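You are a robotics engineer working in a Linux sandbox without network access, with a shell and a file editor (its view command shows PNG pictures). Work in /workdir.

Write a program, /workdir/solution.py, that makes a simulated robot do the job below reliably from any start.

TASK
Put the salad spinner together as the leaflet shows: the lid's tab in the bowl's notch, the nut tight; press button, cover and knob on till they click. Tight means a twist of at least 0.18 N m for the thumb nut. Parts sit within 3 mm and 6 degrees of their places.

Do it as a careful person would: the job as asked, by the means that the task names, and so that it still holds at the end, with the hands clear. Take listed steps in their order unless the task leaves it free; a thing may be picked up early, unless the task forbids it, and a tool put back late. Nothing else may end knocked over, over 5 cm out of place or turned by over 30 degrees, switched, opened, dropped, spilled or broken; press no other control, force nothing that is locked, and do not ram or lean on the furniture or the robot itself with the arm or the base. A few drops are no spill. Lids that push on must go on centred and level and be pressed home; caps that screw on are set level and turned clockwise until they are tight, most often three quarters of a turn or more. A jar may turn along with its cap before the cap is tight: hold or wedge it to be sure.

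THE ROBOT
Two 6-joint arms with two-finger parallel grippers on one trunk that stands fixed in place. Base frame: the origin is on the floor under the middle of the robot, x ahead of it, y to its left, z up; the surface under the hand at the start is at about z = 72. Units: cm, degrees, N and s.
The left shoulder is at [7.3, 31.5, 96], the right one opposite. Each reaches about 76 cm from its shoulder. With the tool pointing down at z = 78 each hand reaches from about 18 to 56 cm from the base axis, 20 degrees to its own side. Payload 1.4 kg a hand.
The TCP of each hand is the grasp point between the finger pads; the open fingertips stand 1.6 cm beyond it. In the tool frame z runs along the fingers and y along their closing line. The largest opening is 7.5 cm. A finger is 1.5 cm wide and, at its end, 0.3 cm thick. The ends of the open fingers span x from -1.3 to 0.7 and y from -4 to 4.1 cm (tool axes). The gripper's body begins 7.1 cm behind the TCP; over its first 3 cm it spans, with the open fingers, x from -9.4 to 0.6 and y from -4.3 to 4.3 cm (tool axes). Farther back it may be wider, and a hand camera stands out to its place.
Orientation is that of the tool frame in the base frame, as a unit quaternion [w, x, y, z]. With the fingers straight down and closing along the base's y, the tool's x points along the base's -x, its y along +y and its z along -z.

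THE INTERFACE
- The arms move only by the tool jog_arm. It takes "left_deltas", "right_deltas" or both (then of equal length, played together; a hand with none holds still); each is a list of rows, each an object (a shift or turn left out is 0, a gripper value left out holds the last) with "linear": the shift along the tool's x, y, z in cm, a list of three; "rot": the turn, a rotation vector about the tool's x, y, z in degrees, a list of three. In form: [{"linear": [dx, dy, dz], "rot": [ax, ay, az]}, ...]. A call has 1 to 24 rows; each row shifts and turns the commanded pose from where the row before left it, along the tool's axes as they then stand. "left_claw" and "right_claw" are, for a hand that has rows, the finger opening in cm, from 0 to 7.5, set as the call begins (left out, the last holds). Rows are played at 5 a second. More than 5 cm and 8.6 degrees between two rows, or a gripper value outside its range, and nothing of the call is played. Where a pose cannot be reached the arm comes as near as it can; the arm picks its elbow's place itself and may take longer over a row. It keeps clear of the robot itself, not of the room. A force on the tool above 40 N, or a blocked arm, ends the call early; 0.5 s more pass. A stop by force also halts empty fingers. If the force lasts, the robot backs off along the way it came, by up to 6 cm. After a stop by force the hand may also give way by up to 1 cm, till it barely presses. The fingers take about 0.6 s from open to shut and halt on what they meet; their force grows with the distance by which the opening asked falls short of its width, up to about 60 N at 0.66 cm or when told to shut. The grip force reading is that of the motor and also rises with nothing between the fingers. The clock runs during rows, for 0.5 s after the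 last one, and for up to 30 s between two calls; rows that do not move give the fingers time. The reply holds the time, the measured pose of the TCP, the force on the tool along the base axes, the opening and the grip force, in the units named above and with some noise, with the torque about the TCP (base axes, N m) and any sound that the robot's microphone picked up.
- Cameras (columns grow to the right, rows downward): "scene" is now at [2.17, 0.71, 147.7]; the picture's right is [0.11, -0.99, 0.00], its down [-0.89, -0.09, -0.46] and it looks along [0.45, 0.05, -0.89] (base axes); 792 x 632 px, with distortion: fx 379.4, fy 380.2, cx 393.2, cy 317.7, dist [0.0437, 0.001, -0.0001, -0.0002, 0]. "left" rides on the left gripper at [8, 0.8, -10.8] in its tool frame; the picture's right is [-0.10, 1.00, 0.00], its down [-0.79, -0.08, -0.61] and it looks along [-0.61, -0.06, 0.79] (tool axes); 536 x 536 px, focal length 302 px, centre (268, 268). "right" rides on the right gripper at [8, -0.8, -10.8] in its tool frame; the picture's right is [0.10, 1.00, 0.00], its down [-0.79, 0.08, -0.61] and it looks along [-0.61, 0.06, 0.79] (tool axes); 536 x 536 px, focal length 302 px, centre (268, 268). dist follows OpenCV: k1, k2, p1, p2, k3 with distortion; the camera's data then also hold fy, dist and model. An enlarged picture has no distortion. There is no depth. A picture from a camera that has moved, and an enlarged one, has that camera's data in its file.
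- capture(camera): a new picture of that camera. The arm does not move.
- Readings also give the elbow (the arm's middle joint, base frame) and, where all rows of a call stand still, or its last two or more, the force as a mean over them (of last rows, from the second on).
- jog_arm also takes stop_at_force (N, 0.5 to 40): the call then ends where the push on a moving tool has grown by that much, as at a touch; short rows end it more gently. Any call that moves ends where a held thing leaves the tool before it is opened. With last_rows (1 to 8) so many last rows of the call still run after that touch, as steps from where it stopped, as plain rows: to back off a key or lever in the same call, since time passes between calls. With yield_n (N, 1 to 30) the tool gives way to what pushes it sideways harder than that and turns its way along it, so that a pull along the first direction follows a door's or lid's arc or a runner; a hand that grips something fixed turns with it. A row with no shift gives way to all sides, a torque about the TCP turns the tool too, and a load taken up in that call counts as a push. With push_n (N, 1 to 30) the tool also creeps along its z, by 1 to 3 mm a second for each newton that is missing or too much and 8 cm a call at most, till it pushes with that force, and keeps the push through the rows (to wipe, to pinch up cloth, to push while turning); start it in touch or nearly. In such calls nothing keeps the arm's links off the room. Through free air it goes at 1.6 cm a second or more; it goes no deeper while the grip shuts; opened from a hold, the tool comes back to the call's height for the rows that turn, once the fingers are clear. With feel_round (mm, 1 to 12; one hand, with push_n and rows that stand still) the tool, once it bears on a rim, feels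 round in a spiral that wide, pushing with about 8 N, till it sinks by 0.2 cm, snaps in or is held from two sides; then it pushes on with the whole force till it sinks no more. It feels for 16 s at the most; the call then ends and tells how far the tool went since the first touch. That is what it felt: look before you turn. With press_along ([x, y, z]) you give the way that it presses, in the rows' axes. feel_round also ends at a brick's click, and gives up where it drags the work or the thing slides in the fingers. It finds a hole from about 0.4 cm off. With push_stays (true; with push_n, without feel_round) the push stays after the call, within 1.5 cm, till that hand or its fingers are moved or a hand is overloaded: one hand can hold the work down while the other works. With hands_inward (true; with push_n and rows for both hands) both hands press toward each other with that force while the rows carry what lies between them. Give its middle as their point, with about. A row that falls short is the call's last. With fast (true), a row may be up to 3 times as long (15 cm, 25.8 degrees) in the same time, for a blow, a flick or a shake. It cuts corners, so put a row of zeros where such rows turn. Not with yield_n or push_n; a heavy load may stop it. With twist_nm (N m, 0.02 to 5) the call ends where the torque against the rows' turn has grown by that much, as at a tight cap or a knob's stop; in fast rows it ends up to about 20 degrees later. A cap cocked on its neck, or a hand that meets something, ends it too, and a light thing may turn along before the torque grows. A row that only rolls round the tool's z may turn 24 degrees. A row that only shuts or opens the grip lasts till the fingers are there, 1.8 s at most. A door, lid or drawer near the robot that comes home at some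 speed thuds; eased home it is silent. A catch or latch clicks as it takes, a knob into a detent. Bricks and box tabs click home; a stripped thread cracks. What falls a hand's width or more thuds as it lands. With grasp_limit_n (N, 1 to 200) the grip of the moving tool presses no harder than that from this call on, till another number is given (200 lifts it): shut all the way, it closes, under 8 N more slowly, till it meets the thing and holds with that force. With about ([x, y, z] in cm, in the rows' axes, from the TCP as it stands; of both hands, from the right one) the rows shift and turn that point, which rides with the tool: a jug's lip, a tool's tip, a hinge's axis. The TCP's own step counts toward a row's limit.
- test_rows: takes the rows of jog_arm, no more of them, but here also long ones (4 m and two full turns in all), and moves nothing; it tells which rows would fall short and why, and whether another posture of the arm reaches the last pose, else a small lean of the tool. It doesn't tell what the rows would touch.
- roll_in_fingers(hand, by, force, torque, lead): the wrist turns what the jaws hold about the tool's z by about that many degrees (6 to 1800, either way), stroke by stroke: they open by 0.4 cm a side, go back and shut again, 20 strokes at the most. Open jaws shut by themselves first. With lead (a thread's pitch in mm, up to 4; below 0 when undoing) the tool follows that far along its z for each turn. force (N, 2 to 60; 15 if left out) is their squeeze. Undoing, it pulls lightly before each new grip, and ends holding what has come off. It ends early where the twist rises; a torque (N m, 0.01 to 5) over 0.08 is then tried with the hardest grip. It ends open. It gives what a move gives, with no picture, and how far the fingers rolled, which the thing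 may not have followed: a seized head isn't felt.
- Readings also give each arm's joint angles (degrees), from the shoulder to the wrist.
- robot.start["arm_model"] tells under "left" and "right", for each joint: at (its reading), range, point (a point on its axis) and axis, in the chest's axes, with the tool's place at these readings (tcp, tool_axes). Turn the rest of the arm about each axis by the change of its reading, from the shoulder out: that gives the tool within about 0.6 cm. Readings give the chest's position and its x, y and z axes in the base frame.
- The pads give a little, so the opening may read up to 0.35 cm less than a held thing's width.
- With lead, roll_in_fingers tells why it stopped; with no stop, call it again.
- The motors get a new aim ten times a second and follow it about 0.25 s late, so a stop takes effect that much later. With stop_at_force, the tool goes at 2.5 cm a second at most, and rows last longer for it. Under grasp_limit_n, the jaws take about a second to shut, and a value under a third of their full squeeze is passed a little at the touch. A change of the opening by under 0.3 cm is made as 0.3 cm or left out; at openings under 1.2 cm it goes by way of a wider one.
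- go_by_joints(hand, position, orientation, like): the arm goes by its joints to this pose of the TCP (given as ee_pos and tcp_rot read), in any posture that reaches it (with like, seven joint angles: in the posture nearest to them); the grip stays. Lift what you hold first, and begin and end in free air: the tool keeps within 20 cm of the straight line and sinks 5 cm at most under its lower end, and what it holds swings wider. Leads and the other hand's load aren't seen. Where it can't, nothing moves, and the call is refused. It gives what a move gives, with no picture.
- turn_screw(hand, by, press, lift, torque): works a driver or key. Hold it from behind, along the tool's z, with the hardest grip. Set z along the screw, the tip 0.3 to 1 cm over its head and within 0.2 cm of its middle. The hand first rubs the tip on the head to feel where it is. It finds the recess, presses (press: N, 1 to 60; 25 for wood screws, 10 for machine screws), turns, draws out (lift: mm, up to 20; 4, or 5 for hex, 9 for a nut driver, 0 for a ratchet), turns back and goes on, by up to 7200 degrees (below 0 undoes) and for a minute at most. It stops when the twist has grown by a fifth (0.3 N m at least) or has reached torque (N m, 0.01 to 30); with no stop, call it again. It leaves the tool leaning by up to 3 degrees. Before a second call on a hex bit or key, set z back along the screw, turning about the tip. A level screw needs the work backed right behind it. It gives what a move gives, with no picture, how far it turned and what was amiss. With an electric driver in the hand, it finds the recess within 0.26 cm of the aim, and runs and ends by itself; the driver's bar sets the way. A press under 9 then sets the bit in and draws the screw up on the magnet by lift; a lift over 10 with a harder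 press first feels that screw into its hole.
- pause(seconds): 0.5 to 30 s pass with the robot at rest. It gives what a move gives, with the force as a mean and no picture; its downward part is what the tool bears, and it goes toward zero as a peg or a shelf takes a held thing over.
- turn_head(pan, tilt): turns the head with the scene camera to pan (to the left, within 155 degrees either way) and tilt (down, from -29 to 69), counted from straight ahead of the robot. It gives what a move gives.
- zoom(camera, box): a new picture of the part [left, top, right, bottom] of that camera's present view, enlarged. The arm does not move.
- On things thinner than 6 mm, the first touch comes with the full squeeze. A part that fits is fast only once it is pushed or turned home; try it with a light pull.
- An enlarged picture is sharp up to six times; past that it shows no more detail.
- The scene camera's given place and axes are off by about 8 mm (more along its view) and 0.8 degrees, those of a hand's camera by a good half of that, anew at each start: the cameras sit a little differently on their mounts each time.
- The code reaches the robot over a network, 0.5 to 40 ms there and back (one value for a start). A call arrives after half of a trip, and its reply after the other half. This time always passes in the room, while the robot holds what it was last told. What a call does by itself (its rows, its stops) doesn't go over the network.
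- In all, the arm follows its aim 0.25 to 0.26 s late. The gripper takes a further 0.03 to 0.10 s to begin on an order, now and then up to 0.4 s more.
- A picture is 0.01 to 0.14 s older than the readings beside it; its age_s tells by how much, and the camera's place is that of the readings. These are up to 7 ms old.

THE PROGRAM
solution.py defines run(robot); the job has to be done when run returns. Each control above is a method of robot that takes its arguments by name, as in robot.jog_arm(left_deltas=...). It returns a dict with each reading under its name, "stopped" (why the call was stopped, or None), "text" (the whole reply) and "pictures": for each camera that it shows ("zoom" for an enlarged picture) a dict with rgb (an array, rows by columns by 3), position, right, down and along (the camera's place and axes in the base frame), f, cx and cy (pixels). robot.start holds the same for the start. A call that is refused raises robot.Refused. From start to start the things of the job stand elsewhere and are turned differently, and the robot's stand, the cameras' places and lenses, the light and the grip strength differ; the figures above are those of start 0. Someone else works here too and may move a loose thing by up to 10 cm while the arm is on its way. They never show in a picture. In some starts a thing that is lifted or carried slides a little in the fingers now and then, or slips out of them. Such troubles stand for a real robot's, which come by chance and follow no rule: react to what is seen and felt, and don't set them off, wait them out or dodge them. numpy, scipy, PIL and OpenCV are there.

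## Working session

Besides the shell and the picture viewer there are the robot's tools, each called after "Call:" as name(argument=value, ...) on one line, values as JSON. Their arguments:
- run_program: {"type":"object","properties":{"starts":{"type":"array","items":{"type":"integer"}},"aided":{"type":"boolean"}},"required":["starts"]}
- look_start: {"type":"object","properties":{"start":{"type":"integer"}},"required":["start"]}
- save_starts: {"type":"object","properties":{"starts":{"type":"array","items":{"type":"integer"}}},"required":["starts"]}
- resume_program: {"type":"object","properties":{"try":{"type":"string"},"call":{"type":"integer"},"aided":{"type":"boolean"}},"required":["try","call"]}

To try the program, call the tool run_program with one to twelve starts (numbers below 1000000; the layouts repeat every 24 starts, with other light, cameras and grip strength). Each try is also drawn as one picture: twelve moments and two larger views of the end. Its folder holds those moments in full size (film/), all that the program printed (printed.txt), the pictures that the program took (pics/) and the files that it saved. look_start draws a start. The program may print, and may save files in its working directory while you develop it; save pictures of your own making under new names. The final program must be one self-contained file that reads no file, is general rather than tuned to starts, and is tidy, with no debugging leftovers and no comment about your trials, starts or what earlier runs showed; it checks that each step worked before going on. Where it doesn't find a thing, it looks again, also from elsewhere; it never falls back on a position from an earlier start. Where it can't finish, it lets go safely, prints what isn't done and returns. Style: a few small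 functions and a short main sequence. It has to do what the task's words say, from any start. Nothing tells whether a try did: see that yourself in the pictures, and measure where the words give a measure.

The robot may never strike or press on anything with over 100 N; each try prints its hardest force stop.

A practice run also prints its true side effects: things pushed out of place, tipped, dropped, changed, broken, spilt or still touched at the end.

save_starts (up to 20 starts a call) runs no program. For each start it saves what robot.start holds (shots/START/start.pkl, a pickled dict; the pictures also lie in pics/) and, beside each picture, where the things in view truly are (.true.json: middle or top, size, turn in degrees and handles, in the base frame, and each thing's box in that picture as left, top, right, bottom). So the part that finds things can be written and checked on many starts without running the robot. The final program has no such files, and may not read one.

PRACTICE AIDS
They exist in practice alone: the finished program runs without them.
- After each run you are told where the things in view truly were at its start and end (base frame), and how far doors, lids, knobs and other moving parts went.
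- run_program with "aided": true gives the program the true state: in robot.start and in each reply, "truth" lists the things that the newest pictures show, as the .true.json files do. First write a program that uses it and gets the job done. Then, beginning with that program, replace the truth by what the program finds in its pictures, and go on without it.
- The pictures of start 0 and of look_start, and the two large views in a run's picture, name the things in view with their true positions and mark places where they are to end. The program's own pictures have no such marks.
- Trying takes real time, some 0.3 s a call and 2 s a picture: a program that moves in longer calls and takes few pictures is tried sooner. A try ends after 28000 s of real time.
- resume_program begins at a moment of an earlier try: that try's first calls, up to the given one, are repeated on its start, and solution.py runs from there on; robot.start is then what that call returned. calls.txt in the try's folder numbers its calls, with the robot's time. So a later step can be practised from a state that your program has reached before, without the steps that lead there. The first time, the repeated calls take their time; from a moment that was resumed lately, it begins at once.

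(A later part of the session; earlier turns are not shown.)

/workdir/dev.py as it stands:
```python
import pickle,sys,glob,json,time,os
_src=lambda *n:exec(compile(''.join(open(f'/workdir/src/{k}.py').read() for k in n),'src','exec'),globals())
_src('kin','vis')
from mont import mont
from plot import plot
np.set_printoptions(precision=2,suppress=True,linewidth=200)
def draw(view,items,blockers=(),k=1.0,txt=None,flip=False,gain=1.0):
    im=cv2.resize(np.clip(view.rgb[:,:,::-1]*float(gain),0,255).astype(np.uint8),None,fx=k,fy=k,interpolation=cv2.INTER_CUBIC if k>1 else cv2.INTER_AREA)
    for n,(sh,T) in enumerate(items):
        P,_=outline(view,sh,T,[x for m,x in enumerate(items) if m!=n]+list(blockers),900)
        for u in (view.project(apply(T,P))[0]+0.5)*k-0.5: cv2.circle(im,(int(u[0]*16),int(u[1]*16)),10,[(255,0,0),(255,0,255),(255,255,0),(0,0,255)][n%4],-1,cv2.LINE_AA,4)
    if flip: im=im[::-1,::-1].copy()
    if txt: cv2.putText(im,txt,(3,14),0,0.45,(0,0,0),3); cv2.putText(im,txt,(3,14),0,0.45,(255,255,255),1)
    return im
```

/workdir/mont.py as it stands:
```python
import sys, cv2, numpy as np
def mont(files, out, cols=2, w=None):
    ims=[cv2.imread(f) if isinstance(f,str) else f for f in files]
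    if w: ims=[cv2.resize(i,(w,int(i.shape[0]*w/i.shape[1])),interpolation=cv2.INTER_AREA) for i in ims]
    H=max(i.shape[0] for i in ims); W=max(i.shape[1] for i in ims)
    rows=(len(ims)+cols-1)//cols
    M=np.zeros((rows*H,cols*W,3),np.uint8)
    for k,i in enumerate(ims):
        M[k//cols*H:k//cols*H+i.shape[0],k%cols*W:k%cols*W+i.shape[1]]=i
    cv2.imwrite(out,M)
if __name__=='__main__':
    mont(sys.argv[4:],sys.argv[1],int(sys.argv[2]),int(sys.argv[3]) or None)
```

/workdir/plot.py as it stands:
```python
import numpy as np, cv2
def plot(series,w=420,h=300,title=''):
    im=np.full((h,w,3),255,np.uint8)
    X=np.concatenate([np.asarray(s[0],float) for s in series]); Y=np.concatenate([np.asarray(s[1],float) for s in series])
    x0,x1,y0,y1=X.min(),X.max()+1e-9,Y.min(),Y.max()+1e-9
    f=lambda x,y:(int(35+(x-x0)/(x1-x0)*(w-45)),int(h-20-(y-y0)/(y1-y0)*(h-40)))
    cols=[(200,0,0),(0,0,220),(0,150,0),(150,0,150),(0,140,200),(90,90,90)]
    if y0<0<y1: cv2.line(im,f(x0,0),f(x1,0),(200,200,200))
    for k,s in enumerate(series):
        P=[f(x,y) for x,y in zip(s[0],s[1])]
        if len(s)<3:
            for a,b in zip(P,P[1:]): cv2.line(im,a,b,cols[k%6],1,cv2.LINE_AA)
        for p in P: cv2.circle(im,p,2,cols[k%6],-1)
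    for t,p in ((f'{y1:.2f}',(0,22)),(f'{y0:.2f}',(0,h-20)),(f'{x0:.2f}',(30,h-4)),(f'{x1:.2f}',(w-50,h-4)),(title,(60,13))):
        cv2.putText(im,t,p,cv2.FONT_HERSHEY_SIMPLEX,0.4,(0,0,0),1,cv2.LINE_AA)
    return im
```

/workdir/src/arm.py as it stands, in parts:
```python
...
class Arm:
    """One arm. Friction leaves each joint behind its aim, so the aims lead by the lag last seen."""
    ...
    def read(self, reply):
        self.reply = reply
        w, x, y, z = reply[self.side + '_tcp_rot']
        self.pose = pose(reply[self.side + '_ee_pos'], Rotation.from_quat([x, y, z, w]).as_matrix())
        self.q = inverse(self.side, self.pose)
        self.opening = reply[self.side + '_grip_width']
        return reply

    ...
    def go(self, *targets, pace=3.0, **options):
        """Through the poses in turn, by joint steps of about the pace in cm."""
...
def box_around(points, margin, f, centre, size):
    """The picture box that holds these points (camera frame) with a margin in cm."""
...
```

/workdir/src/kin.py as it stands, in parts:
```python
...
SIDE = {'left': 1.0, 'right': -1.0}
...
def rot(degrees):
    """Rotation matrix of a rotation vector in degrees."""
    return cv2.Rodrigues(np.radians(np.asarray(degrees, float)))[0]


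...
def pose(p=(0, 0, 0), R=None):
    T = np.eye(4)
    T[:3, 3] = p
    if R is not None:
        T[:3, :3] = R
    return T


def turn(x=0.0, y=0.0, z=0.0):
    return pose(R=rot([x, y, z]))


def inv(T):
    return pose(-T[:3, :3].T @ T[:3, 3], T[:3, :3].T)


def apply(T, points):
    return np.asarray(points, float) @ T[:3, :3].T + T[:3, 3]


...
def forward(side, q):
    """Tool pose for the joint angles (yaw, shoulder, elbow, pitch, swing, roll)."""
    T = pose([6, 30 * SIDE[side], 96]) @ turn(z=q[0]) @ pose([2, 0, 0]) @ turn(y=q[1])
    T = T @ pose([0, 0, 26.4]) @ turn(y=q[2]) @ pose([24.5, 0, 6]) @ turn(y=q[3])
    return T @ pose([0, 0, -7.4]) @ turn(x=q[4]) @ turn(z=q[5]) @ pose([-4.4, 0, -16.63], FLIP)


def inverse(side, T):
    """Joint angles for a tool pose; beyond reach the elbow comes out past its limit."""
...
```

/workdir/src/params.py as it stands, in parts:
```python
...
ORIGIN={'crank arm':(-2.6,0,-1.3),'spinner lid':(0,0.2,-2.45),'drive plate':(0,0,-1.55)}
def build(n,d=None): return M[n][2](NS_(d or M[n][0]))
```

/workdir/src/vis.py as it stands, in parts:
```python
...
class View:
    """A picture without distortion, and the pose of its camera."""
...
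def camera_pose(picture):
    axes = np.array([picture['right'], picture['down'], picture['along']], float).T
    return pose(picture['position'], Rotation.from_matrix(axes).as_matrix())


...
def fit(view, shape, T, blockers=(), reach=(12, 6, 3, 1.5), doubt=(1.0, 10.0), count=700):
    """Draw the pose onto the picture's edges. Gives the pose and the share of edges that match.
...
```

```bash
cd /workdir && cat > an2.py <<'EOF'
from dev import *
from scipy.optimize import least_squares
exec(open('src/params.py').read())
A=pickle.load(open('runs/006_start1/log.pkl','rb')); L=A+pickle.load(open('runs/006_start19/log.pkl','rb'))
C=pickle.load(open('v/calib.pkl','rb'))
for run in (0,1):
  for side in SIDE:
    obs=[]
    for name,(d,lst) in C.items():
        if name in('spinner bowl','spinner basket','crank knob'): continue
        for i,T in lst:
            l=L[i]; t=l['truth']
            if (i>=len(A))!=run or l['side']!=side or t['tilt']: continue
            v=View(l['pic']); s=fit(v,build(name,d),T,reach=(1.5,))[1]
            if s<0.6: continue
            o=pose(ORIGIN.get(name,(0,0,-t['size'][2]/2)))
            if name=='spinner lid': o=pose([0,0.2,-2.25])
            if name=='drive plate': o=pose([0,0,-1.55])
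            true=pose(t['centre'])@turn(z=t['yaw'])@o
            obs.append((name,inverse(side,l['T']),inv(l['T'])@v.camera,inv(v.camera)@T,true))
    def res(x,use):
        p=np.zeros(21); p[use]=x; out=[]
        for name,q,lens,seen,true in obs:
            H=forward(side,q); r=np.array([np.hypot(H[0,3]-6,H[1,3]-30*SIDE[side])-45,0,0])
            dq=p[:6].copy(); dq[1]+=p[18]*r[0]/20; dq[2]+=p[19]*r[0]/20; dq[3]+=p[20]*np.sin(np.radians(q[1]+q[2]+q[3]))
            P=pose(p[12:15],rot(p[15:18]))@forward(side,q+dq)@pose(p[6:9],rot(p[9:12]))@lens@seen
            out.append(np.r_[(P[:3,3]-true[:3,3])/0.2,np.degrees(P[:2,2])/0.5])
        return np.r_[np.ravel(out),x/5]
    print(run,side,len(obs))
    for nm,use in (('none',[]),('tool',range(6,12)),('joints',range(6)),('joints+tool',range(12)),('j+t+base',range(18)),('j+t+sag',[*range(12),18,19,20])):
        use=list(use); x=least_squares(res,np.zeros(len(use)),args=(use,),loss='soft_l1').x if use else np.zeros(0)
        e=res(x,use)[:5*len(obs)].reshape(-1,5)*[.2,.2,.2,.5,.5]; print('  %-12s'%nm,np.median(np.abs(e),0)*1.48,x)
EOF
python an2.py
```

```text
0 left 16
  none         [0.63 0.4  0.53 1.47 2.04] []
  tool         [0.28 0.13 0.1  0.83 0.24] [-0.43  0.13 -0.26  0.97 -0.58 -2.26]
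  joints       [0.36 0.31 0.1  0.27 0.23] [ 0.78 -0.63  0.22 -0.52 -1.06  2.21]
  joints+tool  [0.07 0.11 0.05 0.23 0.24] [ 0.38 -0.31  1.19 -1.5  -0.9   1.13 -0.48  0.19 -0.53  0.23 -0.23 -1.14]
  j+t+base     [0.07 0.09 0.07 0.14 0.11] [ 0.44  0.75  0.66 -1.19 -0.97  1.1  -0.55  0.17 -0.64  0.2  -0.04 -1.11  1.4   0.26 -0.47  0.05 -1.05 -0.23]
  j+t+sag      [0.07 0.11 0.03 0.1  0.21] [ 0.37 -0.6   1.49 -1.51 -0.91  1.09 -0.5   0.2  -0.44  0.22 -0.15 -1.11  0.01  0.23 -0.19]
0 right 11
  none         [0.54 0.22 0.19 1.15 2.11] []
  tool         [0.23 0.2  0.13 0.52 0.58] [-0.15 -0.05  0.08  0.61 -0.38 -2.8 ]
  joints       [0.17 0.21 0.11 0.26 0.89] [ 0.62 -0.16  0.45 -0.81 -0.83  2.61]
  joints+tool  [0.17 0.28 0.15 0.42 0.7 ] [ 0.55  0.15  0.7  -0.99 -0.93  1.27 -0.26 -0.04 -0.24  0.   -0.47 -1.27]
  j+t+base     [0.05 0.11 0.11 0.2  0.25] [-0.24  0.81  0.23 -0.16 -0.84  1.39 -0.23 -0.1  -0.38 -0.11 -0.51 -1.38  1.54  0.17 -0.63 -0.01 -1.06  0.54]
  j+t+sag      [0.16 0.24 0.15 0.32 0.72] [ 0.56  0.11  0.91 -1.13 -0.96  1.25 -0.32 -0.04 -0.23 -0.02 -0.39 -1.25  0.28 -0.08  0.14]
1 left 8
  none         [0.88 1.91 0.68 2.13 4.29] []
  tool         [0.76 0.6  0.69 1.83 1.66] [ 0.45 -0.91 -0.62  1.41 -1.42 -1.12]
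  joints       [0.49 0.75 0.65 0.29 0.11] [-0.2  -2.63  2.79 -2.24 -2.45  0.43]
  joints+tool  [0.31 0.09 0.13 0.27 0.22] [ 0.51 -0.6   2.55 -4.03 -2.59  0.16  0.34 -0.44 -1.19 -0.02 -0.19 -0.13]
  j+t+base     [0.15 0.05 0.04 0.14 0.12] [ 0.17  0.21  0.77 -2.71 -3.03  0.25  0.41 -0.57 -0.62  0.05  0.12 -0.2   0.69  1.3  -0.39  0.35 -0.77 -0.05]
  j+t+sag      [0.1  0.14 0.11 0.26 0.23] [ 0.64 -0.97  3.19 -3.81 -2.5   0.2   0.27 -0.59 -1.14  0.06 -0.05 -0.16 -0.13  0.46  1.07]
1 right 6
  none         [2.39 0.69 1.58 4.72 1.14] []
  tool         [0.15 0.93 0.46 1.9  1.75] [-1.1  -0.07  0.28 -2.45 -1.99 -1.1 ]
  joints       [0.19 0.4  0.44 0.39 0.3 ] [-0.7  -0.95  1.53 -3.89  1.91  1.94]
  joints+tool  [0.19 0.24 0.19 0.41 0.21] [-0.92 -1.39  2.26 -3.68  1.93  1.14 -0.57  0.04  0.13 -0.39 -0.49 -1.14]
  j+t+base     [0.08 0.16 0.02 0.26 0.22] [-0.07 -0.31 -0.6  -1.87  1.36  1.34 -0.8   0.07  0.39 -0.13 -0.18 -1.34 -0.24  1.   -0.32  0.7  -0.61 -0.09]
  j+t+sag      [0.11 0.12 0.04 1.29 0.24] [-0.72  0.12  2.78 -4.59  1.76  0.98 -0.96  0.   -0.79 -0.14 -0.19 -0.98  0.17 -0.05  2.69]
```

```bash
cd /workdir
cat > src/exp5.py <<'EOF'
import pickle
LOG=[]
def run(robot):
    arms={s:Arm(robot,s) for s in SIDE}
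    for s,a in arms.items(): a.go(forward(s,[50*SIDE[s],0,0,-10,0,0]),pace=4)
    robot.turn_head(pan=0,tilt=57)
    r=robot.capture(camera='scene'); pic=r['pictures']['scene']; C=camera_pose(pic); truth={t['name']:t for t in r['truth']}
    out=dict(wide=pic,truth=truth,zooms={},start={k:{a:b for a,b in v.items() if a!='rgb'} for k,v in robot.start['pictures'].items()})
    box=lambda P,m:box_around(apply(inv(C),P),m,pic['f'],(pic['cx'],pic['cy']),(792,632))
    out['table']=robot.zoom(camera='scene',box=box([[28,62,72],[28,-62,72],[78,0,72]],0))['pictures']['zoom']
    b=truth['spinner basket']['centre'] if 'spinner basket' in truth else [55,-15,76]
    truth.setdefault('spinner bowl',{'centre':[55,b[1]+21,76.9],'size':[18.8,18.8,9.8],'guess':1})
    for n,t in truth.items():
        if 'board' in n or 'leaflet' in n: continue
        out['zooms'][n]=robot.zoom(camera='scene',box=box([t['centre']],max(t['size'])/2+4))['pictures']['zoom']
    pickle.dump(out,open('log.pkl','wb'))
EOF
cat src/kin.py src/vis.py src/models.py src/arm.py src/exp5.py > solution.py
```

```text
(no output)
```

Call:
run_program(starts=[0,1], aided=true)

```text
start 0: the program ran to its end; ended at 7 s after 17 calls; force stops 0; side effects: none; picture: runs/010_start0/film.png
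truly, at the start (base frame, cm): spinner basket middle [58.3, -13.9, 76.5], turned -86.0 degrees; drive plate middle [57.7, -37.8, 75.2], turned 83.0 degrees; spinner lid middle [56.4, 30.5, 76.0], turned -94.0 degrees; bearing bush middle [38.3, 24.2, 73.5], turned 130.0 degrees; small gear middle [44.7, 45.8, 73.6], turned -143.0 degrees; large gear middle [38.6, 40.0, 74.6], turned -15.0 degrees; crank arm middle [37.7, -18.6, 73.8], turned -67.0 degrees; brake button middle [31.4, 53.1, 73.2], turned 22.0 degrees; gear cover middle [39.3, 8.0, 73.6], turned -77.0 degrees; thumb nut middle [41.0, -39.6, 73.5], turned -150.0 degrees; crank knob middle [57.4, 45.3, 74.0], turned 139.0 degrees; right drying board middle [54.4, -24.1, 72.4], turned -86.0 degrees; left drying board middle [52.4, 35.8, 72.4], turned -94.0 degrees
truly, at the end (base frame, cm): spinner basket middle [58.3, -13.9, 76.5], turned -86.0 degrees; drive plate middle [57.7, -37.8, 75.2], turned 83.0 degrees; spinner lid middle [56.4, 30.5, 76.0], turned -94.0 degrees; bearing bush middle [38.3, 24.2, 73.5], turned 130.0 degrees; small gear middle [44.7, 45.8, 73.6], turned -143.0 degrees; large gear middle [38.6, 40.0, 74.6], turned -15.0 degrees; crank arm middle [37.7, -18.6, 73.8], turned -67.0 degrees; brake button middle [31.4, 53.1, 73.2], turned 22.0 degrees; gear cover middle [39.3, 8.0, 73.6], turned -77.0 degrees; thumb nut middle [41.0, -39.6, 73.5], turned -150.0 degrees; crank knob middle [57.4, 45.3, 74.0], turned 139.0 degrees

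start 1: the program ran to its end; ended at 7 s after 17 calls; force stops 0; side effects: none; picture: runs/010_start1/film.png
truly, at the start (base frame, cm): spinner basket middle [55.0, -19.8, 76.5], turned -90.0 degrees; drive plate middle [61.4, -40.7, 75.2], turned 12.0 degrees; spinner lid middle [56.0, 27.3, 76.0], turned -91.0 degrees; bearing bush middle [40.0, 21.3, 73.5], turned 5.0 degrees; small gear middle [39.4, 28.9, 73.6], turned 3.0 degrees; large gear middle [37.4, 36.5, 74.6], turned 102.0 degrees; crank arm middle [38.7, -26.1, 74.1], turned 97.0 degrees; brake button middle [40.1, 47.1, 74.0], turned 83.0 degrees; gear cover middle [35.4, -2.0, 73.6], turned -58.0 degrees; thumb nut middle [36.6, -39.2, 73.5], turned 119.0 degrees; left drying board middle [51.8, 32.4, 72.4], turned -91.0 degrees; spinner bowl middle [55.0, 3.0, 76.9], turned -90.0 degrees; right drying board middle [50.6, -29.8, 72.4], turned -90.0 degrees
truly, at the end (base frame, cm): spinner basket middle [55.0, -19.8, 76.5], turned -90.0 degrees; drive plate middle [61.4, -40.7, 75.2], turned 12.0 degrees; spinner lid middle [56.0, 27.3, 76.0], turned -91.0 degrees; bearing bush middle [40.0, 21.3, 73.5], turned 5.0 degrees; small gear middle [39.4, 28.9, 73.6], turned 3.0 degrees; large gear middle [37.4, 36.5, 74.6], turned 102.0 degrees; crank arm middle [38.7, -26.1, 74.1], turned 97.0 degrees; brake button middle [40.1, 47.1, 74.0], turned 83.0 degrees; gear cover middle [35.4, -2.0, 73.6], turned -58.0 degrees; thumb nut middle [36.6, -39.2, 73.5], turned 119.0 degrees; crank knob middle [63.5, 40.7, 74.0], turned 8.0 degrees
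```

```bash
cd /workdir && python -c "
from dev import *
ims=[]
for s in (0,1):
    L=pickle.load(open(f'runs/010_start{s}/log.pkl','rb')); ims.append(L['table']['rgb'][:,:,::-1]); print({k:v for k,v in L['table'].items() if k!='rgb'}); print(L['start']['left'])
    z=[cv2.resize(v['rgb'][:,:,::-1],(264,210),interpolation=cv2.INTER_AREA) for v in L['zooms'].values()]; mont(z[:9],'v/t.png',3); ims.append(cv2.imread('v/t.png'))
mont(ims,'v/a.png',2)"
```

```text
{'position': array([  2.97,   0.01, 148.44]), 'right': array([ 0., -1.,  0.]), 'down': array([-0.84, -0.  , -0.54]), 'along': array([ 0.54,  0.  , -0.84]), 'f': 507.4, 'cx': 395.3, 'cy': 300.4, 'age_s': 0.038}
{'position': array([ 12.52,  51.79, 109.54]), 'right': array([ 0.09,  1.  , -0.  ]), 'down': array([ 0.79, -0.07,  0.61]), 'along': array([ 0.61, -0.06, -0.79]), 'f': 302.0, 'cx': 268.0, 'cy': 268.0, 'age_s': 0.022}
{'position': array([  2.96,   0.01, 148.42]), 'right': array([ 0., -1.,  0.]), 'down': array([-0.84, -0.  , -0.54]), 'along': array([ 0.54,  0.  , -0.84]), 'f': 507.3, 'cx': 395.3, 'cy': 301.8, 'age_s': 0.023}
{'position': array([ 24.56,  23.42, 107.19]), 'right': array([ 0.1 ,  0.99, -0.  ]), 'down': array([ 0.78, -0.08,  0.61]), 'along': array([ 0.61, -0.06, -0.79]), 'f': 302.0, 'cx': 268.0, 'cy': 268.0, 'age_s': 0.04}
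```

View /workdir/v/a.png

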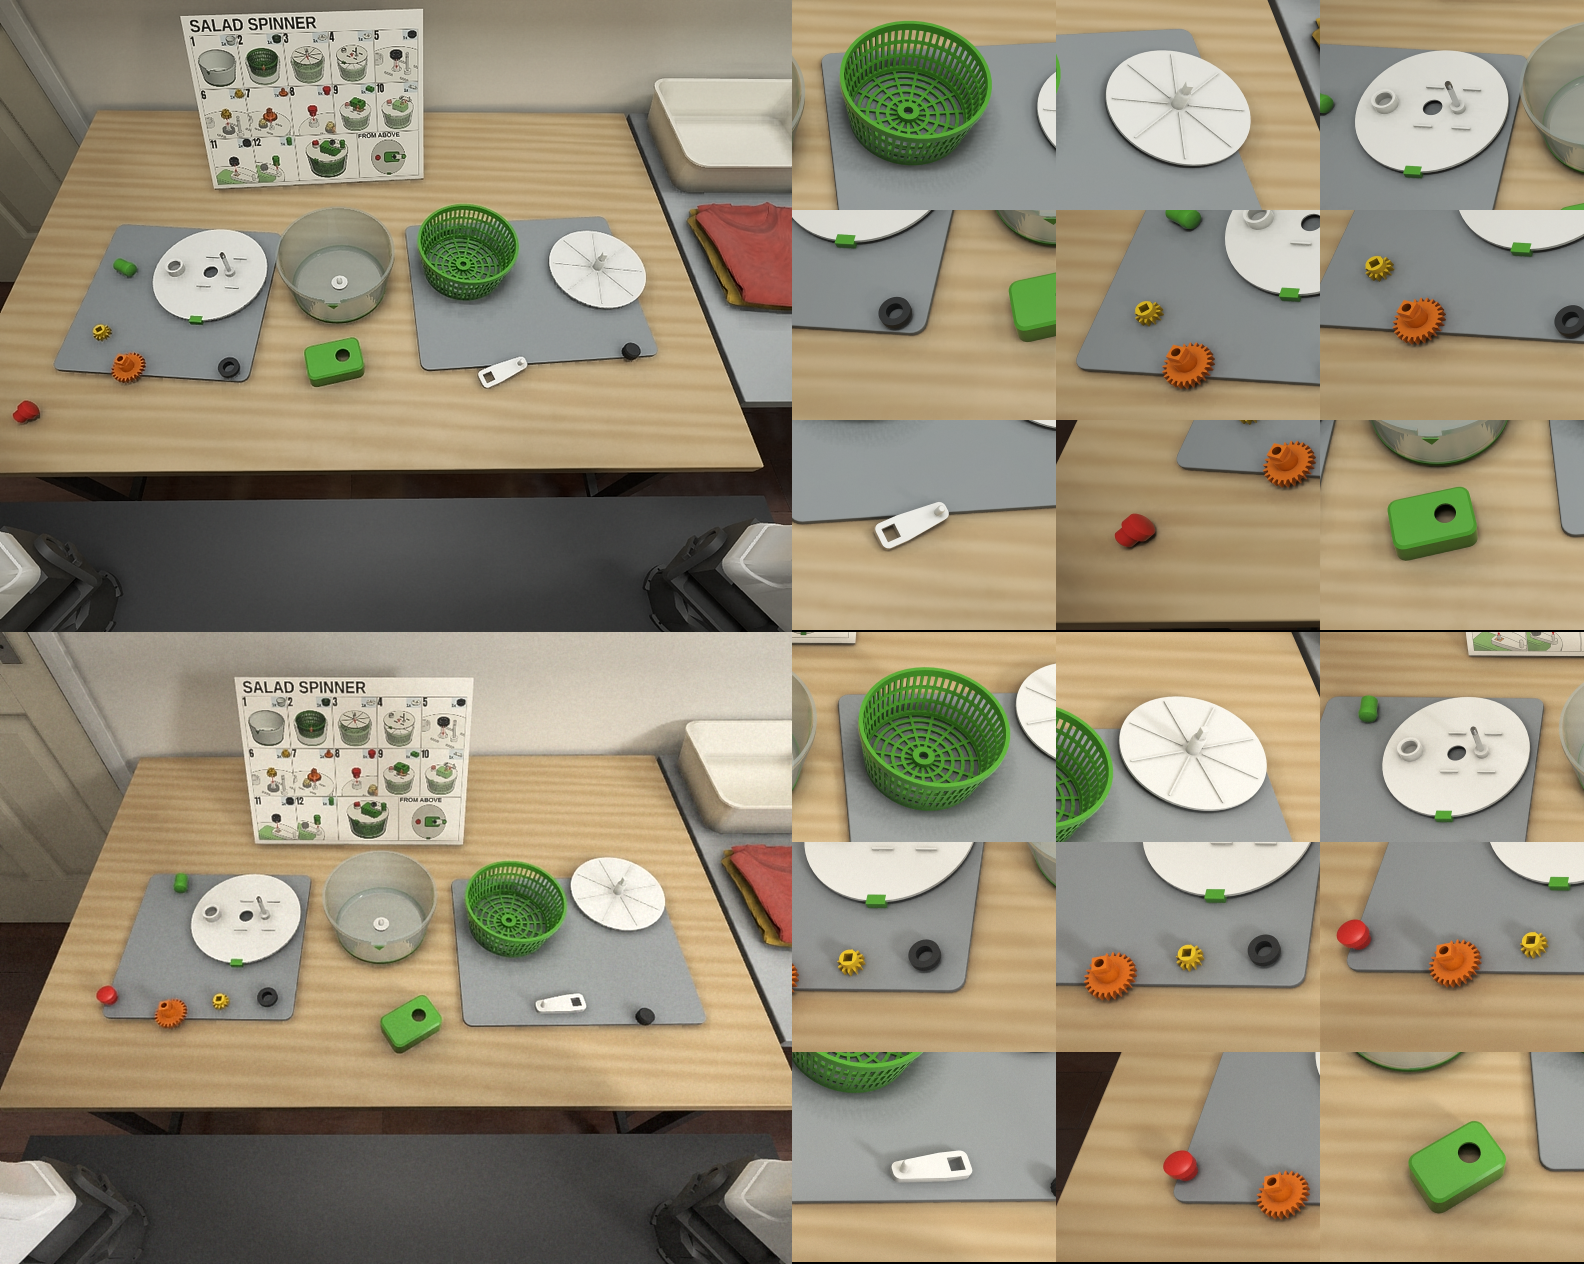

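Call:
run_program(starts=[2,3,4,5,6,7,8,9,10,11,12], aided=true)

```text
start 2: the program ran to its end; ended at 9 s after 17 calls; force stops 0; side effects: none; picture: runs/011_start2/film.png
truly, at the start (base frame, cm): spinner basket middle [55.1, -19.3, 76.5], turned -89.0 degrees; drive plate middle [60.6, -42.5, 75.2], turned -135.0 degrees; spinner lid middle [58.3, 26.8, 76.0], turned -87.0 degrees; bearing bush middle [38.2, 30.0, 73.1], turned -29.0 degrees; small gear middle [38.5, 20.0, 73.3], turned -87.0 degrees; large gear middle [37.1, 45.7, 74.3], turned 8.0 degrees; crank arm middle [40.4, -25.5, 74.1], turned 146.0 degrees; brake button middle [43.8, 44.2, 74.0], turned -34.0 degrees; gear cover middle [35.9, 7.0, 73.6], turned 134.0 degrees; thumb nut middle [37.4, -43.0, 73.5], turned -26.0 degrees; crank knob middle [51.5, 39.9, 74.0], turned 47.0 degrees; spinner bowl middle [55.0, 3.0, 76.9], turned -90.0 degrees; right drying board middle [50.8, -29.4, 72.4], turned -89.0 degrees; left drying board middle [53.8, 31.5, 72.4], turned -87.0 degrees
truly, at the end (base frame, cm): spinner basket middle [55.1, -19.3, 76.5], turned -89.0 degrees; drive plate middle [60.6, -42.5, 75.2], turned -135.0 degrees; spinner lid middle [58.3, 26.8, 76.0], turned -87.0 degrees; bearing bush middle [38.2, 30.0, 73.1], turned -29.0 degrees; small gear middle [38.5, 20.0, 73.3], turned -87.0 degrees; large gear middle [37.1, 45.7, 74.3], turned 8.0 degrees; crank arm middle [40.4, -25.5, 74.1], turned 146.0 degrees; brake button middle [43.8, 44.2, 74.0], turned -34.0 degrees; gear cover middle [35.9, 7.0, 73.6], turned 134.0 degrees; thumb nut middle [37.4, -43.0, 73.5], turned -26.0 degrees; crank knob middle [51.5, 39.9, 74.0], turned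 47.0 degrees

start 3: the program ran to its end; ended at 8 s after 17 calls; force stops 0; side effects: none; picture: runs/011_start3/film.png
truly, at the start (base frame, cm): spinner basket middle [55.9, -24.8, 76.5], turned -88.0 degrees; drive plate middle [58.2, -47.4, 75.2], turned 20.0 degrees; spinner lid middle [56.7, 22.6, 76.0], turned -87.0 degrees; bearing bush middle [46.0, 42.2, 73.5], turned 64.0 degrees; small gear middle [36.2, 34.1, 73.3], turned 135.0 degrees; large gear middle [40.4, 21.7, 74.6], turned 24.0 degrees; crank arm middle [38.6, -36.1, 74.1], turned 81.0 degrees; brake button middle [37.3, 42.1, 73.2], turned 145.0 degrees; gear cover middle [36.8, -2.8, 73.6], turned 122.0 degrees; thumb nut middle [40.3, -52.9, 73.5], turned 15.0 degrees; left drying board middle [53.1, 28.0, 72.4], turned -81.0 degrees; right drying board middle [51.8, -34.9, 72.4], turned -88.0 degrees; spinner bowl middle [55.0, -2.0, 76.9], turned -90.0 degrees
truly, at the end (base frame, cm): spinner basket middle [55.9, -24.8, 76.5], turned -88.0 degrees; drive plate middle [58.2, -47.4, 75.2], turned 20.0 degrees; spinner lid middle [56.7, 22.6, 76.0], turned -87.0 degrees; bearing bush middle [46.0, 42.2, 73.5], turned 64.0 degrees; small gear middle [36.2, 34.1, 73.3], turned 135.0 degrees; large gear middle [40.4, 21.7, 74.6], turned 24.0 degrees; crank arm middle [38.6, -36.1, 74.1], turned 81.0 degrees; brake button middle [37.3, 42.1, 73.2], turned 145.0 degrees; gear cover middle [36.8, -2.8, 73.6], turned 122.0 degrees; thumb nut middle [40.3, -52.9, 73.5], turned 15.0 degrees; crank knob middle [57.7, 39.3, 74.0], turned 115.0 degrees

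start 4: the program ran to its end; ended at 9 s after 17 calls; force stops 0; side effects: none; picture: runs/011_start4/film.png
truly, at the start (base frame, cm): spinner basket middle [58.3, -29.1, 76.5], turned -92.0 degrees; drive plate middle [61.3, -51.0, 75.2], turned 43.0 degrees; spinner lid middle [57.1, 18.4, 76.0], turned -83.0 degrees; bearing bush middle [40.5, 11.2, 73.5], turned -11.0 degrees; small gear middle [38.9, 30.7, 73.6], turned 14.0 degrees; large gear middle [38.7, 21.7, 74.6], turned -100.0 degrees; crank arm middle [38.0, -33.9, 73.8], turned -88.0 degrees; brake button middle [46.0, 33.8, 74.0], turned 62.0 degrees; gear cover middle [43.0, -23.2, 74.4], turned -6.0 degrees; thumb nut middle [36.7, -56.3, 72.7], turned -163.0 degrees; crank knob middle [55.9, 37.3, 74.0], turned 167.0 degrees; left drying board middle [52.2, 22.9, 72.4], turned -83.0 degrees; spinner bowl middle [55.0, -7.0, 76.9], turned -90.0 degrees; right drying board middle [53.5, -38.9, 72.4], turned -92.0 degrees
truly, at the end (base frame, cm): spinner basket middle [58.3, -29.1, 76.5], turned -92.0 degrees; drive plate middle [61.3, -51.0, 75.2], turned 43.0 degrees; spinner lid middle [57.1, 18.4, 76.0], turned -83.0 degrees; bearing bush middle [40.5, 11.2, 73.5], turned -11.0 degrees; small gear middle [38.9, 30.7, 73.6], turned 14.0 degrees; large gear middle [38.7, 21.7, 74.6], turned -100.0 degrees; crank arm middle [38.0, -33.9, 73.8], turned -88.0 degrees; brake button middle [46.0, 33.8, 74.0], turned 62.0 degrees; gear cover middle [43.0, -23.2, 74.4], turned -6.0 degrees; thumb nut middle [36.7, -56.3, 72.7], turned -163.0 degrees; crank knob middle [55.9, 37.3, 74.0], turned 167.0 degrees; right drying board middle [53.5, -38.9, 72.4], turned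 -92.0 degrees

start 5: the program ran to its end; ended at 7 s after 17 calls; force stops 0; side effects: none; picture: runs/011_start5/film.png
truly, at the start (base frame, cm): spinner basket middle [57.0, -18.0, 76.5], turned -90.0 degrees; drive plate middle [55.4, -42.8, 75.2], turned 14.0 degrees; spinner lid middle [56.8, 25.5, 76.0], turned -90.0 degrees; bearing bush middle [37.0, 25.0, 73.2], turned -50.0 degrees; small gear middle [40.2, 46.6, 73.3], turned -159.0 degrees; large gear middle [36.5, 36.7, 74.3], turned -46.0 degrees; crank arm middle [37.0, -44.4, 73.9], turned 75.0 degrees; brake button middle [57.5, 48.5, 73.2], turned 22.0 degrees; gear cover middle [37.4, 2.7, 73.6], turned -53.0 degrees; thumb nut middle [41.2, -30.9, 73.5], turned -124.0 degrees; crank knob middle [57.8, 43.4, 74.0], turned 15.0 degrees; right drying board middle [52.5, -28.0, 72.4], turned -90.0 degrees; left drying board middle [52.5, 30.5, 72.4], turned -90.0 degrees; spinner bowl middle [55.0, 3.0, 76.9], turned -90.0 degrees
truly, at the end (base frame, cm): spinner basket middle [57.0, -18.0, 76.5], turned -90.0 degrees; drive plate middle [55.4, -42.8, 75.2], turned 14.0 degrees; spinner lid middle [56.8, 25.5, 76.0], turned -90.0 degrees; bearing bush middle [37.0, 25.0, 73.2], turned -50.0 degrees; small gear middle [40.2, 46.6, 73.3], turned -159.0 degrees; large gear middle [36.5, 36.7, 74.3], turned -46.0 degrees; crank arm middle [37.0, -44.4, 73.9], turned 75.0 degrees; brake button middle [57.5, 48.5, 73.2], turned 22.0 degrees; gear cover middle [37.4, 2.7, 73.6], turned -53.0 degrees; thumb nut middle [41.2, -30.9, 73.5], turned -124.0 degrees; crank knob middle [57.8, 43.4, 74.0], turned 15.0 degrees

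start 6: the program ran to its end; ended at 8 s after 17 calls; force stops 0; side effects: none; picture: runs/011_start6/film.png
truly, at the start (base frame, cm): spinner basket middle [57.4, -24.0, 76.5], turned -87.0 degrees; drive plate middle [58.6, -45.8, 75.2], turned -112.0 degrees; spinner lid middle [56.8, 20.5, 76.0], turned -90.0 degrees; bearing bush middle [42.6, 14.8, 73.5], turned -133.0 degrees; small gear middle [45.0, 41.7, 73.3], turned -172.0 degrees; large gear middle [36.2, 31.1, 74.3], turned -15.0 degrees; crank arm middle [41.3, -38.0, 74.1], turned -18.0 degrees; brake button middle [45.5, 36.1, 74.0], turned 99.0 degrees; gear cover middle [35.8, -20.0, 74.2], turned -34.0 degrees; thumb nut middle [37.1, -44.8, 72.7], turned 158.0 degrees; crank knob middle [50.5, 33.6, 74.0], turned 77.0 degrees; left drying board middle [52.5, 25.5, 72.4], turned -90.0 degrees; spinner bowl middle [55.0, -2.0, 76.9], turned -90.0 degrees; right drying board middle [53.5, -34.2, 72.4], turned -87.0 degrees
truly, at the end (base frame, cm): spinner basket middle [57.4, -24.0, 76.5], turned -87.0 degrees; drive plate middle [58.6, -45.8, 75.2], turned -112.0 degrees; spinner lid middle [56.8, 20.5, 76.0], turned -90.0 degrees; bearing bush middle [42.6, 14.8, 73.5], turned -133.0 degrees; small gear middle [45.0, 41.7, 73.3], turned -172.0 degrees; large gear middle [36.2, 31.1, 74.3], turned -15.0 degrees; crank arm middle [41.3, -38.0, 74.1], turned -18.0 degrees; brake button middle [45.5, 36.1, 74.0], turned 99.0 degrees; gear cover middle [35.8, -20.0, 74.2], turned -34.0 degrees; thumb nut middle [37.1, -44.8, 72.7], turned 158.0 degrees; crank knob middle [50.5, 33.6, 74.0], turned 77.0 degrees

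start 7: the program ran to its end; ended at 8 s after 17 calls; force stops 0; side effects: none; picture: runs/011_start7/film.png
truly, at the start (base frame, cm): spinner basket middle [57.0, -33.0, 76.5], turned -90.0 degrees; drive plate middle [54.3, -53.4, 75.2], turned 2.0 degrees; spinner lid middle [58.0, 15.7, 76.0], turned -88.0 degrees; bearing bush middle [41.0, 6.0, 73.5], turned -76.0 degrees; small gear middle [44.1, 13.1, 73.6], turned -85.0 degrees; large gear middle [42.3, 22.7, 74.6], turned -88.0 degrees; crank arm middle [40.1, -38.0, 74.1], turned -49.0 degrees; brake button middle [45.5, 31.6, 74.0], turned -86.0 degrees; gear cover middle [35.1, -24.9, 74.0], turned 51.0 degrees; thumb nut middle [37.1, -55.6, 73.3], turned -63.0 degrees; crank knob middle [64.2, 29.9, 74.0], turned -133.0 degrees; left drying board middle [53.6, 20.6, 72.4], turned -88.0 degrees; spinner bowl middle [55.0, -12.0, 76.9], turned -90.0 degrees; right drying board middle [52.5, -43.0, 72.4], turned -90.0 degrees
truly, at the end (base frame, cm): spinner basket middle [57.0, -33.0, 76.5], turned -90.0 degrees; drive plate middle [54.3, -53.4, 75.2], turned 2.0 degrees; spinner lid middle [58.0, 15.7, 76.0], turned -88.0 degrees; bearing bush middle [41.0, 6.0, 73.5], turned -76.0 degrees; small gear middle [44.1, 13.1, 73.6], turned -85.0 degrees; large gear middle [42.3, 22.7, 74.6], turned -88.0 degrees; crank arm middle [40.1, -38.0, 74.1], turned -49.0 degrees; brake button middle [45.5, 31.6, 74.0], turned -86.0 degrees; gear cover middle [35.1, -24.9, 74.0], turned 51.0 degrees; thumb nut middle [37.1, -55.6, 73.3], turned -63.0 degrees; crank knob middle [64.2, 29.9, 74.0], turned -133.0 degrees; right drying board middle [52.5, -43.0, 72.4], turned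 -90.0 degrees

start 8: the program ran to its end; ended at 8 s after 17 calls; force stops 0; side effects: none; picture: runs/011_start8/film.png
truly, at the start (base frame, cm): spinner basket middle [57.0, -33.0, 76.5], turned -88.0 degrees; drive plate middle [66.6, -57.0, 75.2], turned 60.0 degrees; spinner lid middle [61.2, 9.8, 76.0], turned -2.0 degrees; bearing bush middle [41.2, 22.3, 73.5], turned 117.0 degrees; small gear middle [40.0, 4.8, 73.6], turned 166.0 degrees; large gear middle [39.4, 29.2, 74.6], turned 74.0 degrees; crank arm middle [37.8, -41.2, 74.1], turned -40.0 degrees; brake button middle [46.7, 24.8, 74.0], turned -72.0 degrees; gear cover middle [37.3, -13.5, 73.6], turned -62.0 degrees; thumb nut middle [40.2, -57.6, 73.5], turned -137.0 degrees; crank knob middle [63.7, 23.8, 74.0], turned 144.0 degrees; spinner bowl middle [55.0, -12.0, 76.9], turned -90.0 degrees
truly, at the end (base frame, cm): spinner basket middle [57.0, -33.0, 76.5], turned -88.0 degrees; drive plate middle [66.6, -57.0, 75.2], turned 60.0 degrees; spinner lid middle [61.2, 9.8, 76.0], turned -2.0 degrees; bearing bush middle [41.2, 22.3, 73.5], turned 117.0 degrees; small gear middle [40.0, 4.8, 73.6], turned 166.0 degrees; large gear middle [39.4, 29.2, 74.6], turned 74.0 degrees; crank arm middle [37.8, -41.2, 74.1], turned -40.0 degrees; brake button middle [46.7, 24.8, 74.0], turned -72.0 degrees; gear cover middle [37.3, -13.5, 73.6], turned -62.0 degrees; thumb nut middle [40.2, -57.6, 73.5], turned -137.0 degrees; crank knob middle [63.7, 23.8, 74.0], turned 144.0 degrees; right drying board middle [52.9, -43.2, 72.4], turned -88.0 degrees

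start 9: the program ran to its end; ended at 7 s after 17 calls; force stops 0; side effects: none; picture: runs/011_start9/film.png
truly, at the start (base frame, cm): spinner basket middle [60.4, -14.8, 76.5], turned -91.0 degrees; drive plate middle [63.3, -37.0, 75.2], turned 72.0 degrees; spinner lid middle [57.4, 30.5, 76.0], turned -87.0 degrees; bearing bush middle [39.1, 23.3, 73.5], turned -177.0 degrees; small gear middle [44.1, 51.0, 73.3], turned -127.0 degrees; large gear middle [36.9, 46.4, 74.4], turned -20.0 degrees; crank arm middle [38.7, -41.0, 74.1], turned 64.0 degrees; brake button middle [43.7, 29.3, 74.0], turned 161.0 degrees; gear cover middle [37.6, 12.6, 73.6], turned -73.0 degrees; thumb nut middle [41.5, -33.1, 73.5], turned -89.0 degrees; crank knob middle [56.1, 46.1, 74.0], turned 90.0 degrees; spinner bowl middle [55.0, 8.0, 76.9], turned -90.0 degrees; left drying board middle [52.9, 35.3, 72.4], turned -87.0 degrees; right drying board middle [52.1, -24.4, 72.4], turned -89.0 degrees
truly, at the end (base frame, cm): spinner basket middle [60.4, -14.8, 76.5], turned -91.0 degrees; drive plate middle [63.3, -37.0, 75.2], turned 72.0 degrees; spinner lid middle [57.4, 30.5, 76.0], turned -87.0 degrees; bearing bush middle [39.1, 23.3, 73.5], turned -177.0 degrees; small gear middle [44.1, 51.0, 73.3], turned -127.0 degrees; large gear middle [36.9, 46.4, 74.4], turned -20.0 degrees; crank arm middle [38.7, -41.0, 74.1], turned 64.0 degrees; brake button middle [43.7, 29.3, 74.0], turned 161.0 degrees; gear cover middle [37.6, 12.6, 73.6], turned -73.0 degrees; thumb nut middle [41.5, -33.1, 73.5], turned -89.0 degrees; crank knob middle [56.1, 46.1, 74.0], turned 90.0 degrees

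start 10: the program ran to its end; ended at 7 s after 17 calls; force stops 0; side effects: none; picture: runs/011_start10/film.png
truly, at the start (base frame, cm): spinner basket middle [55.0, -22.9, 76.5], turned -91.0 degrees; drive plate middle [62.7, -43.9, 75.2], turned 155.0 degrees; spinner lid middle [55.8, 19.9, 76.0], turned -89.0 degrees; bearing bush middle [36.0, 12.1, 73.1], turned 132.0 degrees; small gear middle [42.8, 18.6, 73.6], turned 121.0 degrees; large gear middle [39.7, 30.0, 74.6], turned -91.0 degrees; crank arm middle [39.2, -22.8, 74.1], turned 142.0 degrees; brake button middle [42.8, 46.0, 73.2], turned 43.0 degrees; gear cover middle [35.4, -11.5, 74.0], turned 4.0 degrees; thumb nut middle [36.2, -38.8, 73.5], turned -36.0 degrees; crank knob middle [61.7, 33.6, 74.0], turned 73.0 degrees; right drying board middle [50.4, -32.9, 72.4], turned -91.0 degrees; left drying board middle [51.5, 24.9, 72.4], turned -89.0 degrees
truly, at the end (base frame, cm): spinner basket middle [55.0, -22.9, 76.5], turned -91.0 degrees; drive plate middle [62.7, -43.9, 75.2], turned 155.0 degrees; spinner lid middle [55.8, 19.9, 76.0], turned -89.0 degrees; bearing bush middle [36.0, 12.1, 73.1], turned 132.0 degrees; small gear middle [42.8, 18.6, 73.6], turned 121.0 degrees; large gear middle [39.7, 30.0, 74.6], turned -91.0 degrees; crank arm middle [39.2, -22.8, 74.1], turned 142.0 degrees; brake button middle [42.8, 46.0, 73.2], turned 43.0 degrees; gear cover middle [35.4, -11.5, 74.0], turned 4.0 degrees; thumb nut middle [36.2, -38.8, 73.5], turned -36.0 degrees; crank knob middle [61.7, 33.6, 74.0], turned 73.0 degrees; right drying board middle [50.4, -32.9, 72.4], turned -91.0 degrees

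start 11: the program ran to its end; ended at 8 s after 17 calls; force stops 0; side effects: none; picture: runs/011_start11/film.png
truly, at the start (base frame, cm): spinner basket middle [59.7, -25.4, 76.5], turned 95.0 degrees; drive plate middle [64.4, -46.1, 75.2], turned -162.0 degrees; spinner lid middle [58.5, 20.3, 76.0], turned -88.0 degrees; bearing bush middle [37.0, 13.6, 72.7], turned -71.0 degrees; small gear middle [41.1, 18.8, 73.6], turned 97.0 degrees; large gear middle [42.7, 27.2, 74.6], turned -88.0 degrees; crank arm middle [36.9, -33.5, 74.1], turned 69.0 degrees; brake button middle [43.9, 37.5, 74.0], turned -119.0 degrees; gear cover middle [39.5, -21.0, 74.4], turned 126.0 degrees; thumb nut middle [38.5, -50.1, 73.5], turned -105.0 degrees; crank knob middle [56.0, 39.7, 73.9], turned -145.0 degrees; right drying board middle [51.7, -35.5, 72.4], turned -89.0 degrees; left drying board middle [54.0, 25.1, 72.4], turned -88.0 degrees
truly, at the end (base frame, cm): spinner basket middle [59.7, -25.4, 76.5], turned 95.0 degrees; drive plate middle [64.4, -46.1, 75.2], turned -162.0 degrees; spinner lid middle [58.5, 20.3, 76.0], turned -88.0 degrees; bearing bush middle [37.0, 13.6, 72.7], turned -71.0 degrees; small gear middle [41.1, 18.8, 73.6], turned 97.0 degrees; large gear middle [42.7, 27.2, 74.6], turned -88.0 degrees; crank arm middle [36.9, -33.5, 74.1], turned 69.0 degrees; brake button middle [43.9, 37.5, 74.0], turned -119.0 degrees; gear cover middle [39.5, -21.0, 74.4], turned 126.0 degrees; thumb nut middle [38.5, -50.1, 73.5], turned -105.0 degrees; crank knob middle [56.0, 39.7, 73.9], turned -145.0 degrees; right drying board middle [51.7, -35.5, 72.4], turned -89.0 degrees

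start 12: the program ran to its end; ended at 9 s after 17 calls; force stops 0; side effects: none; picture: runs/011_start12/film.png
truly, at the start (base frame, cm): spinner basket middle [57.0, -13.0, 76.5], turned -90.0 degrees; drive plate middle [60.1, -34.6, 75.2], turned -13.0 degrees; spinner lid middle [58.5, 32.8, 76.0], turned -86.0 degrees; bearing bush middle [38.4, 27.6, 72.8], turned -114.0 degrees; small gear middle [41.7, 54.3, 73.2], turned 0.0 degrees; large gear middle [49.3, 47.9, 74.6], turned -3.0 degrees; crank arm middle [41.8, -41.1, 74.1], turned 80.0 degrees; brake button middle [43.4, 33.7, 74.0], turned 166.0 degrees; gear cover middle [36.0, 5.4, 73.6], turned 72.0 degrees; thumb nut middle [38.8, -29.6, 73.5], turned -36.0 degrees; crank knob middle [55.8, 51.0, 74.0], turned 43.0 degrees; spinner bowl middle [55.0, 8.0, 76.9], turned -90.0 degrees; left drying board middle [53.8, 37.5, 72.4], turned -86.0 degrees; right drying board middle [52.5, -23.0, 72.4], turned -90.0 degrees
truly, at the end (base frame, cm): spinner basket middle [57.0, -13.0, 76.5], turned -90.0 degrees; drive plate middle [60.1, -34.6, 75.2], turned -13.0 degrees; spinner lid middle [58.5, 32.8, 76.0], turned -86.0 degrees; bearing bush middle [38.4, 27.6, 72.8], turned -114.0 degrees; small gear middle [41.7, 54.3, 73.2], turned 0.0 degrees; large gear middle [49.3, 47.9, 74.6], turned -3.0 degrees; crank arm middle [41.8, -41.1, 74.1], turned 80.0 degrees; brake button middle [43.4, 33.7, 74.0], turned 166.0 degrees; gear cover middle [36.0, 5.4, 73.6], turned 72.0 degrees; thumb nut middle [38.8, -29.6, 73.5], turned -36.0 degrees; crank knob middle [55.8, 51.0, 74.0], turned 43.0 degrees
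```

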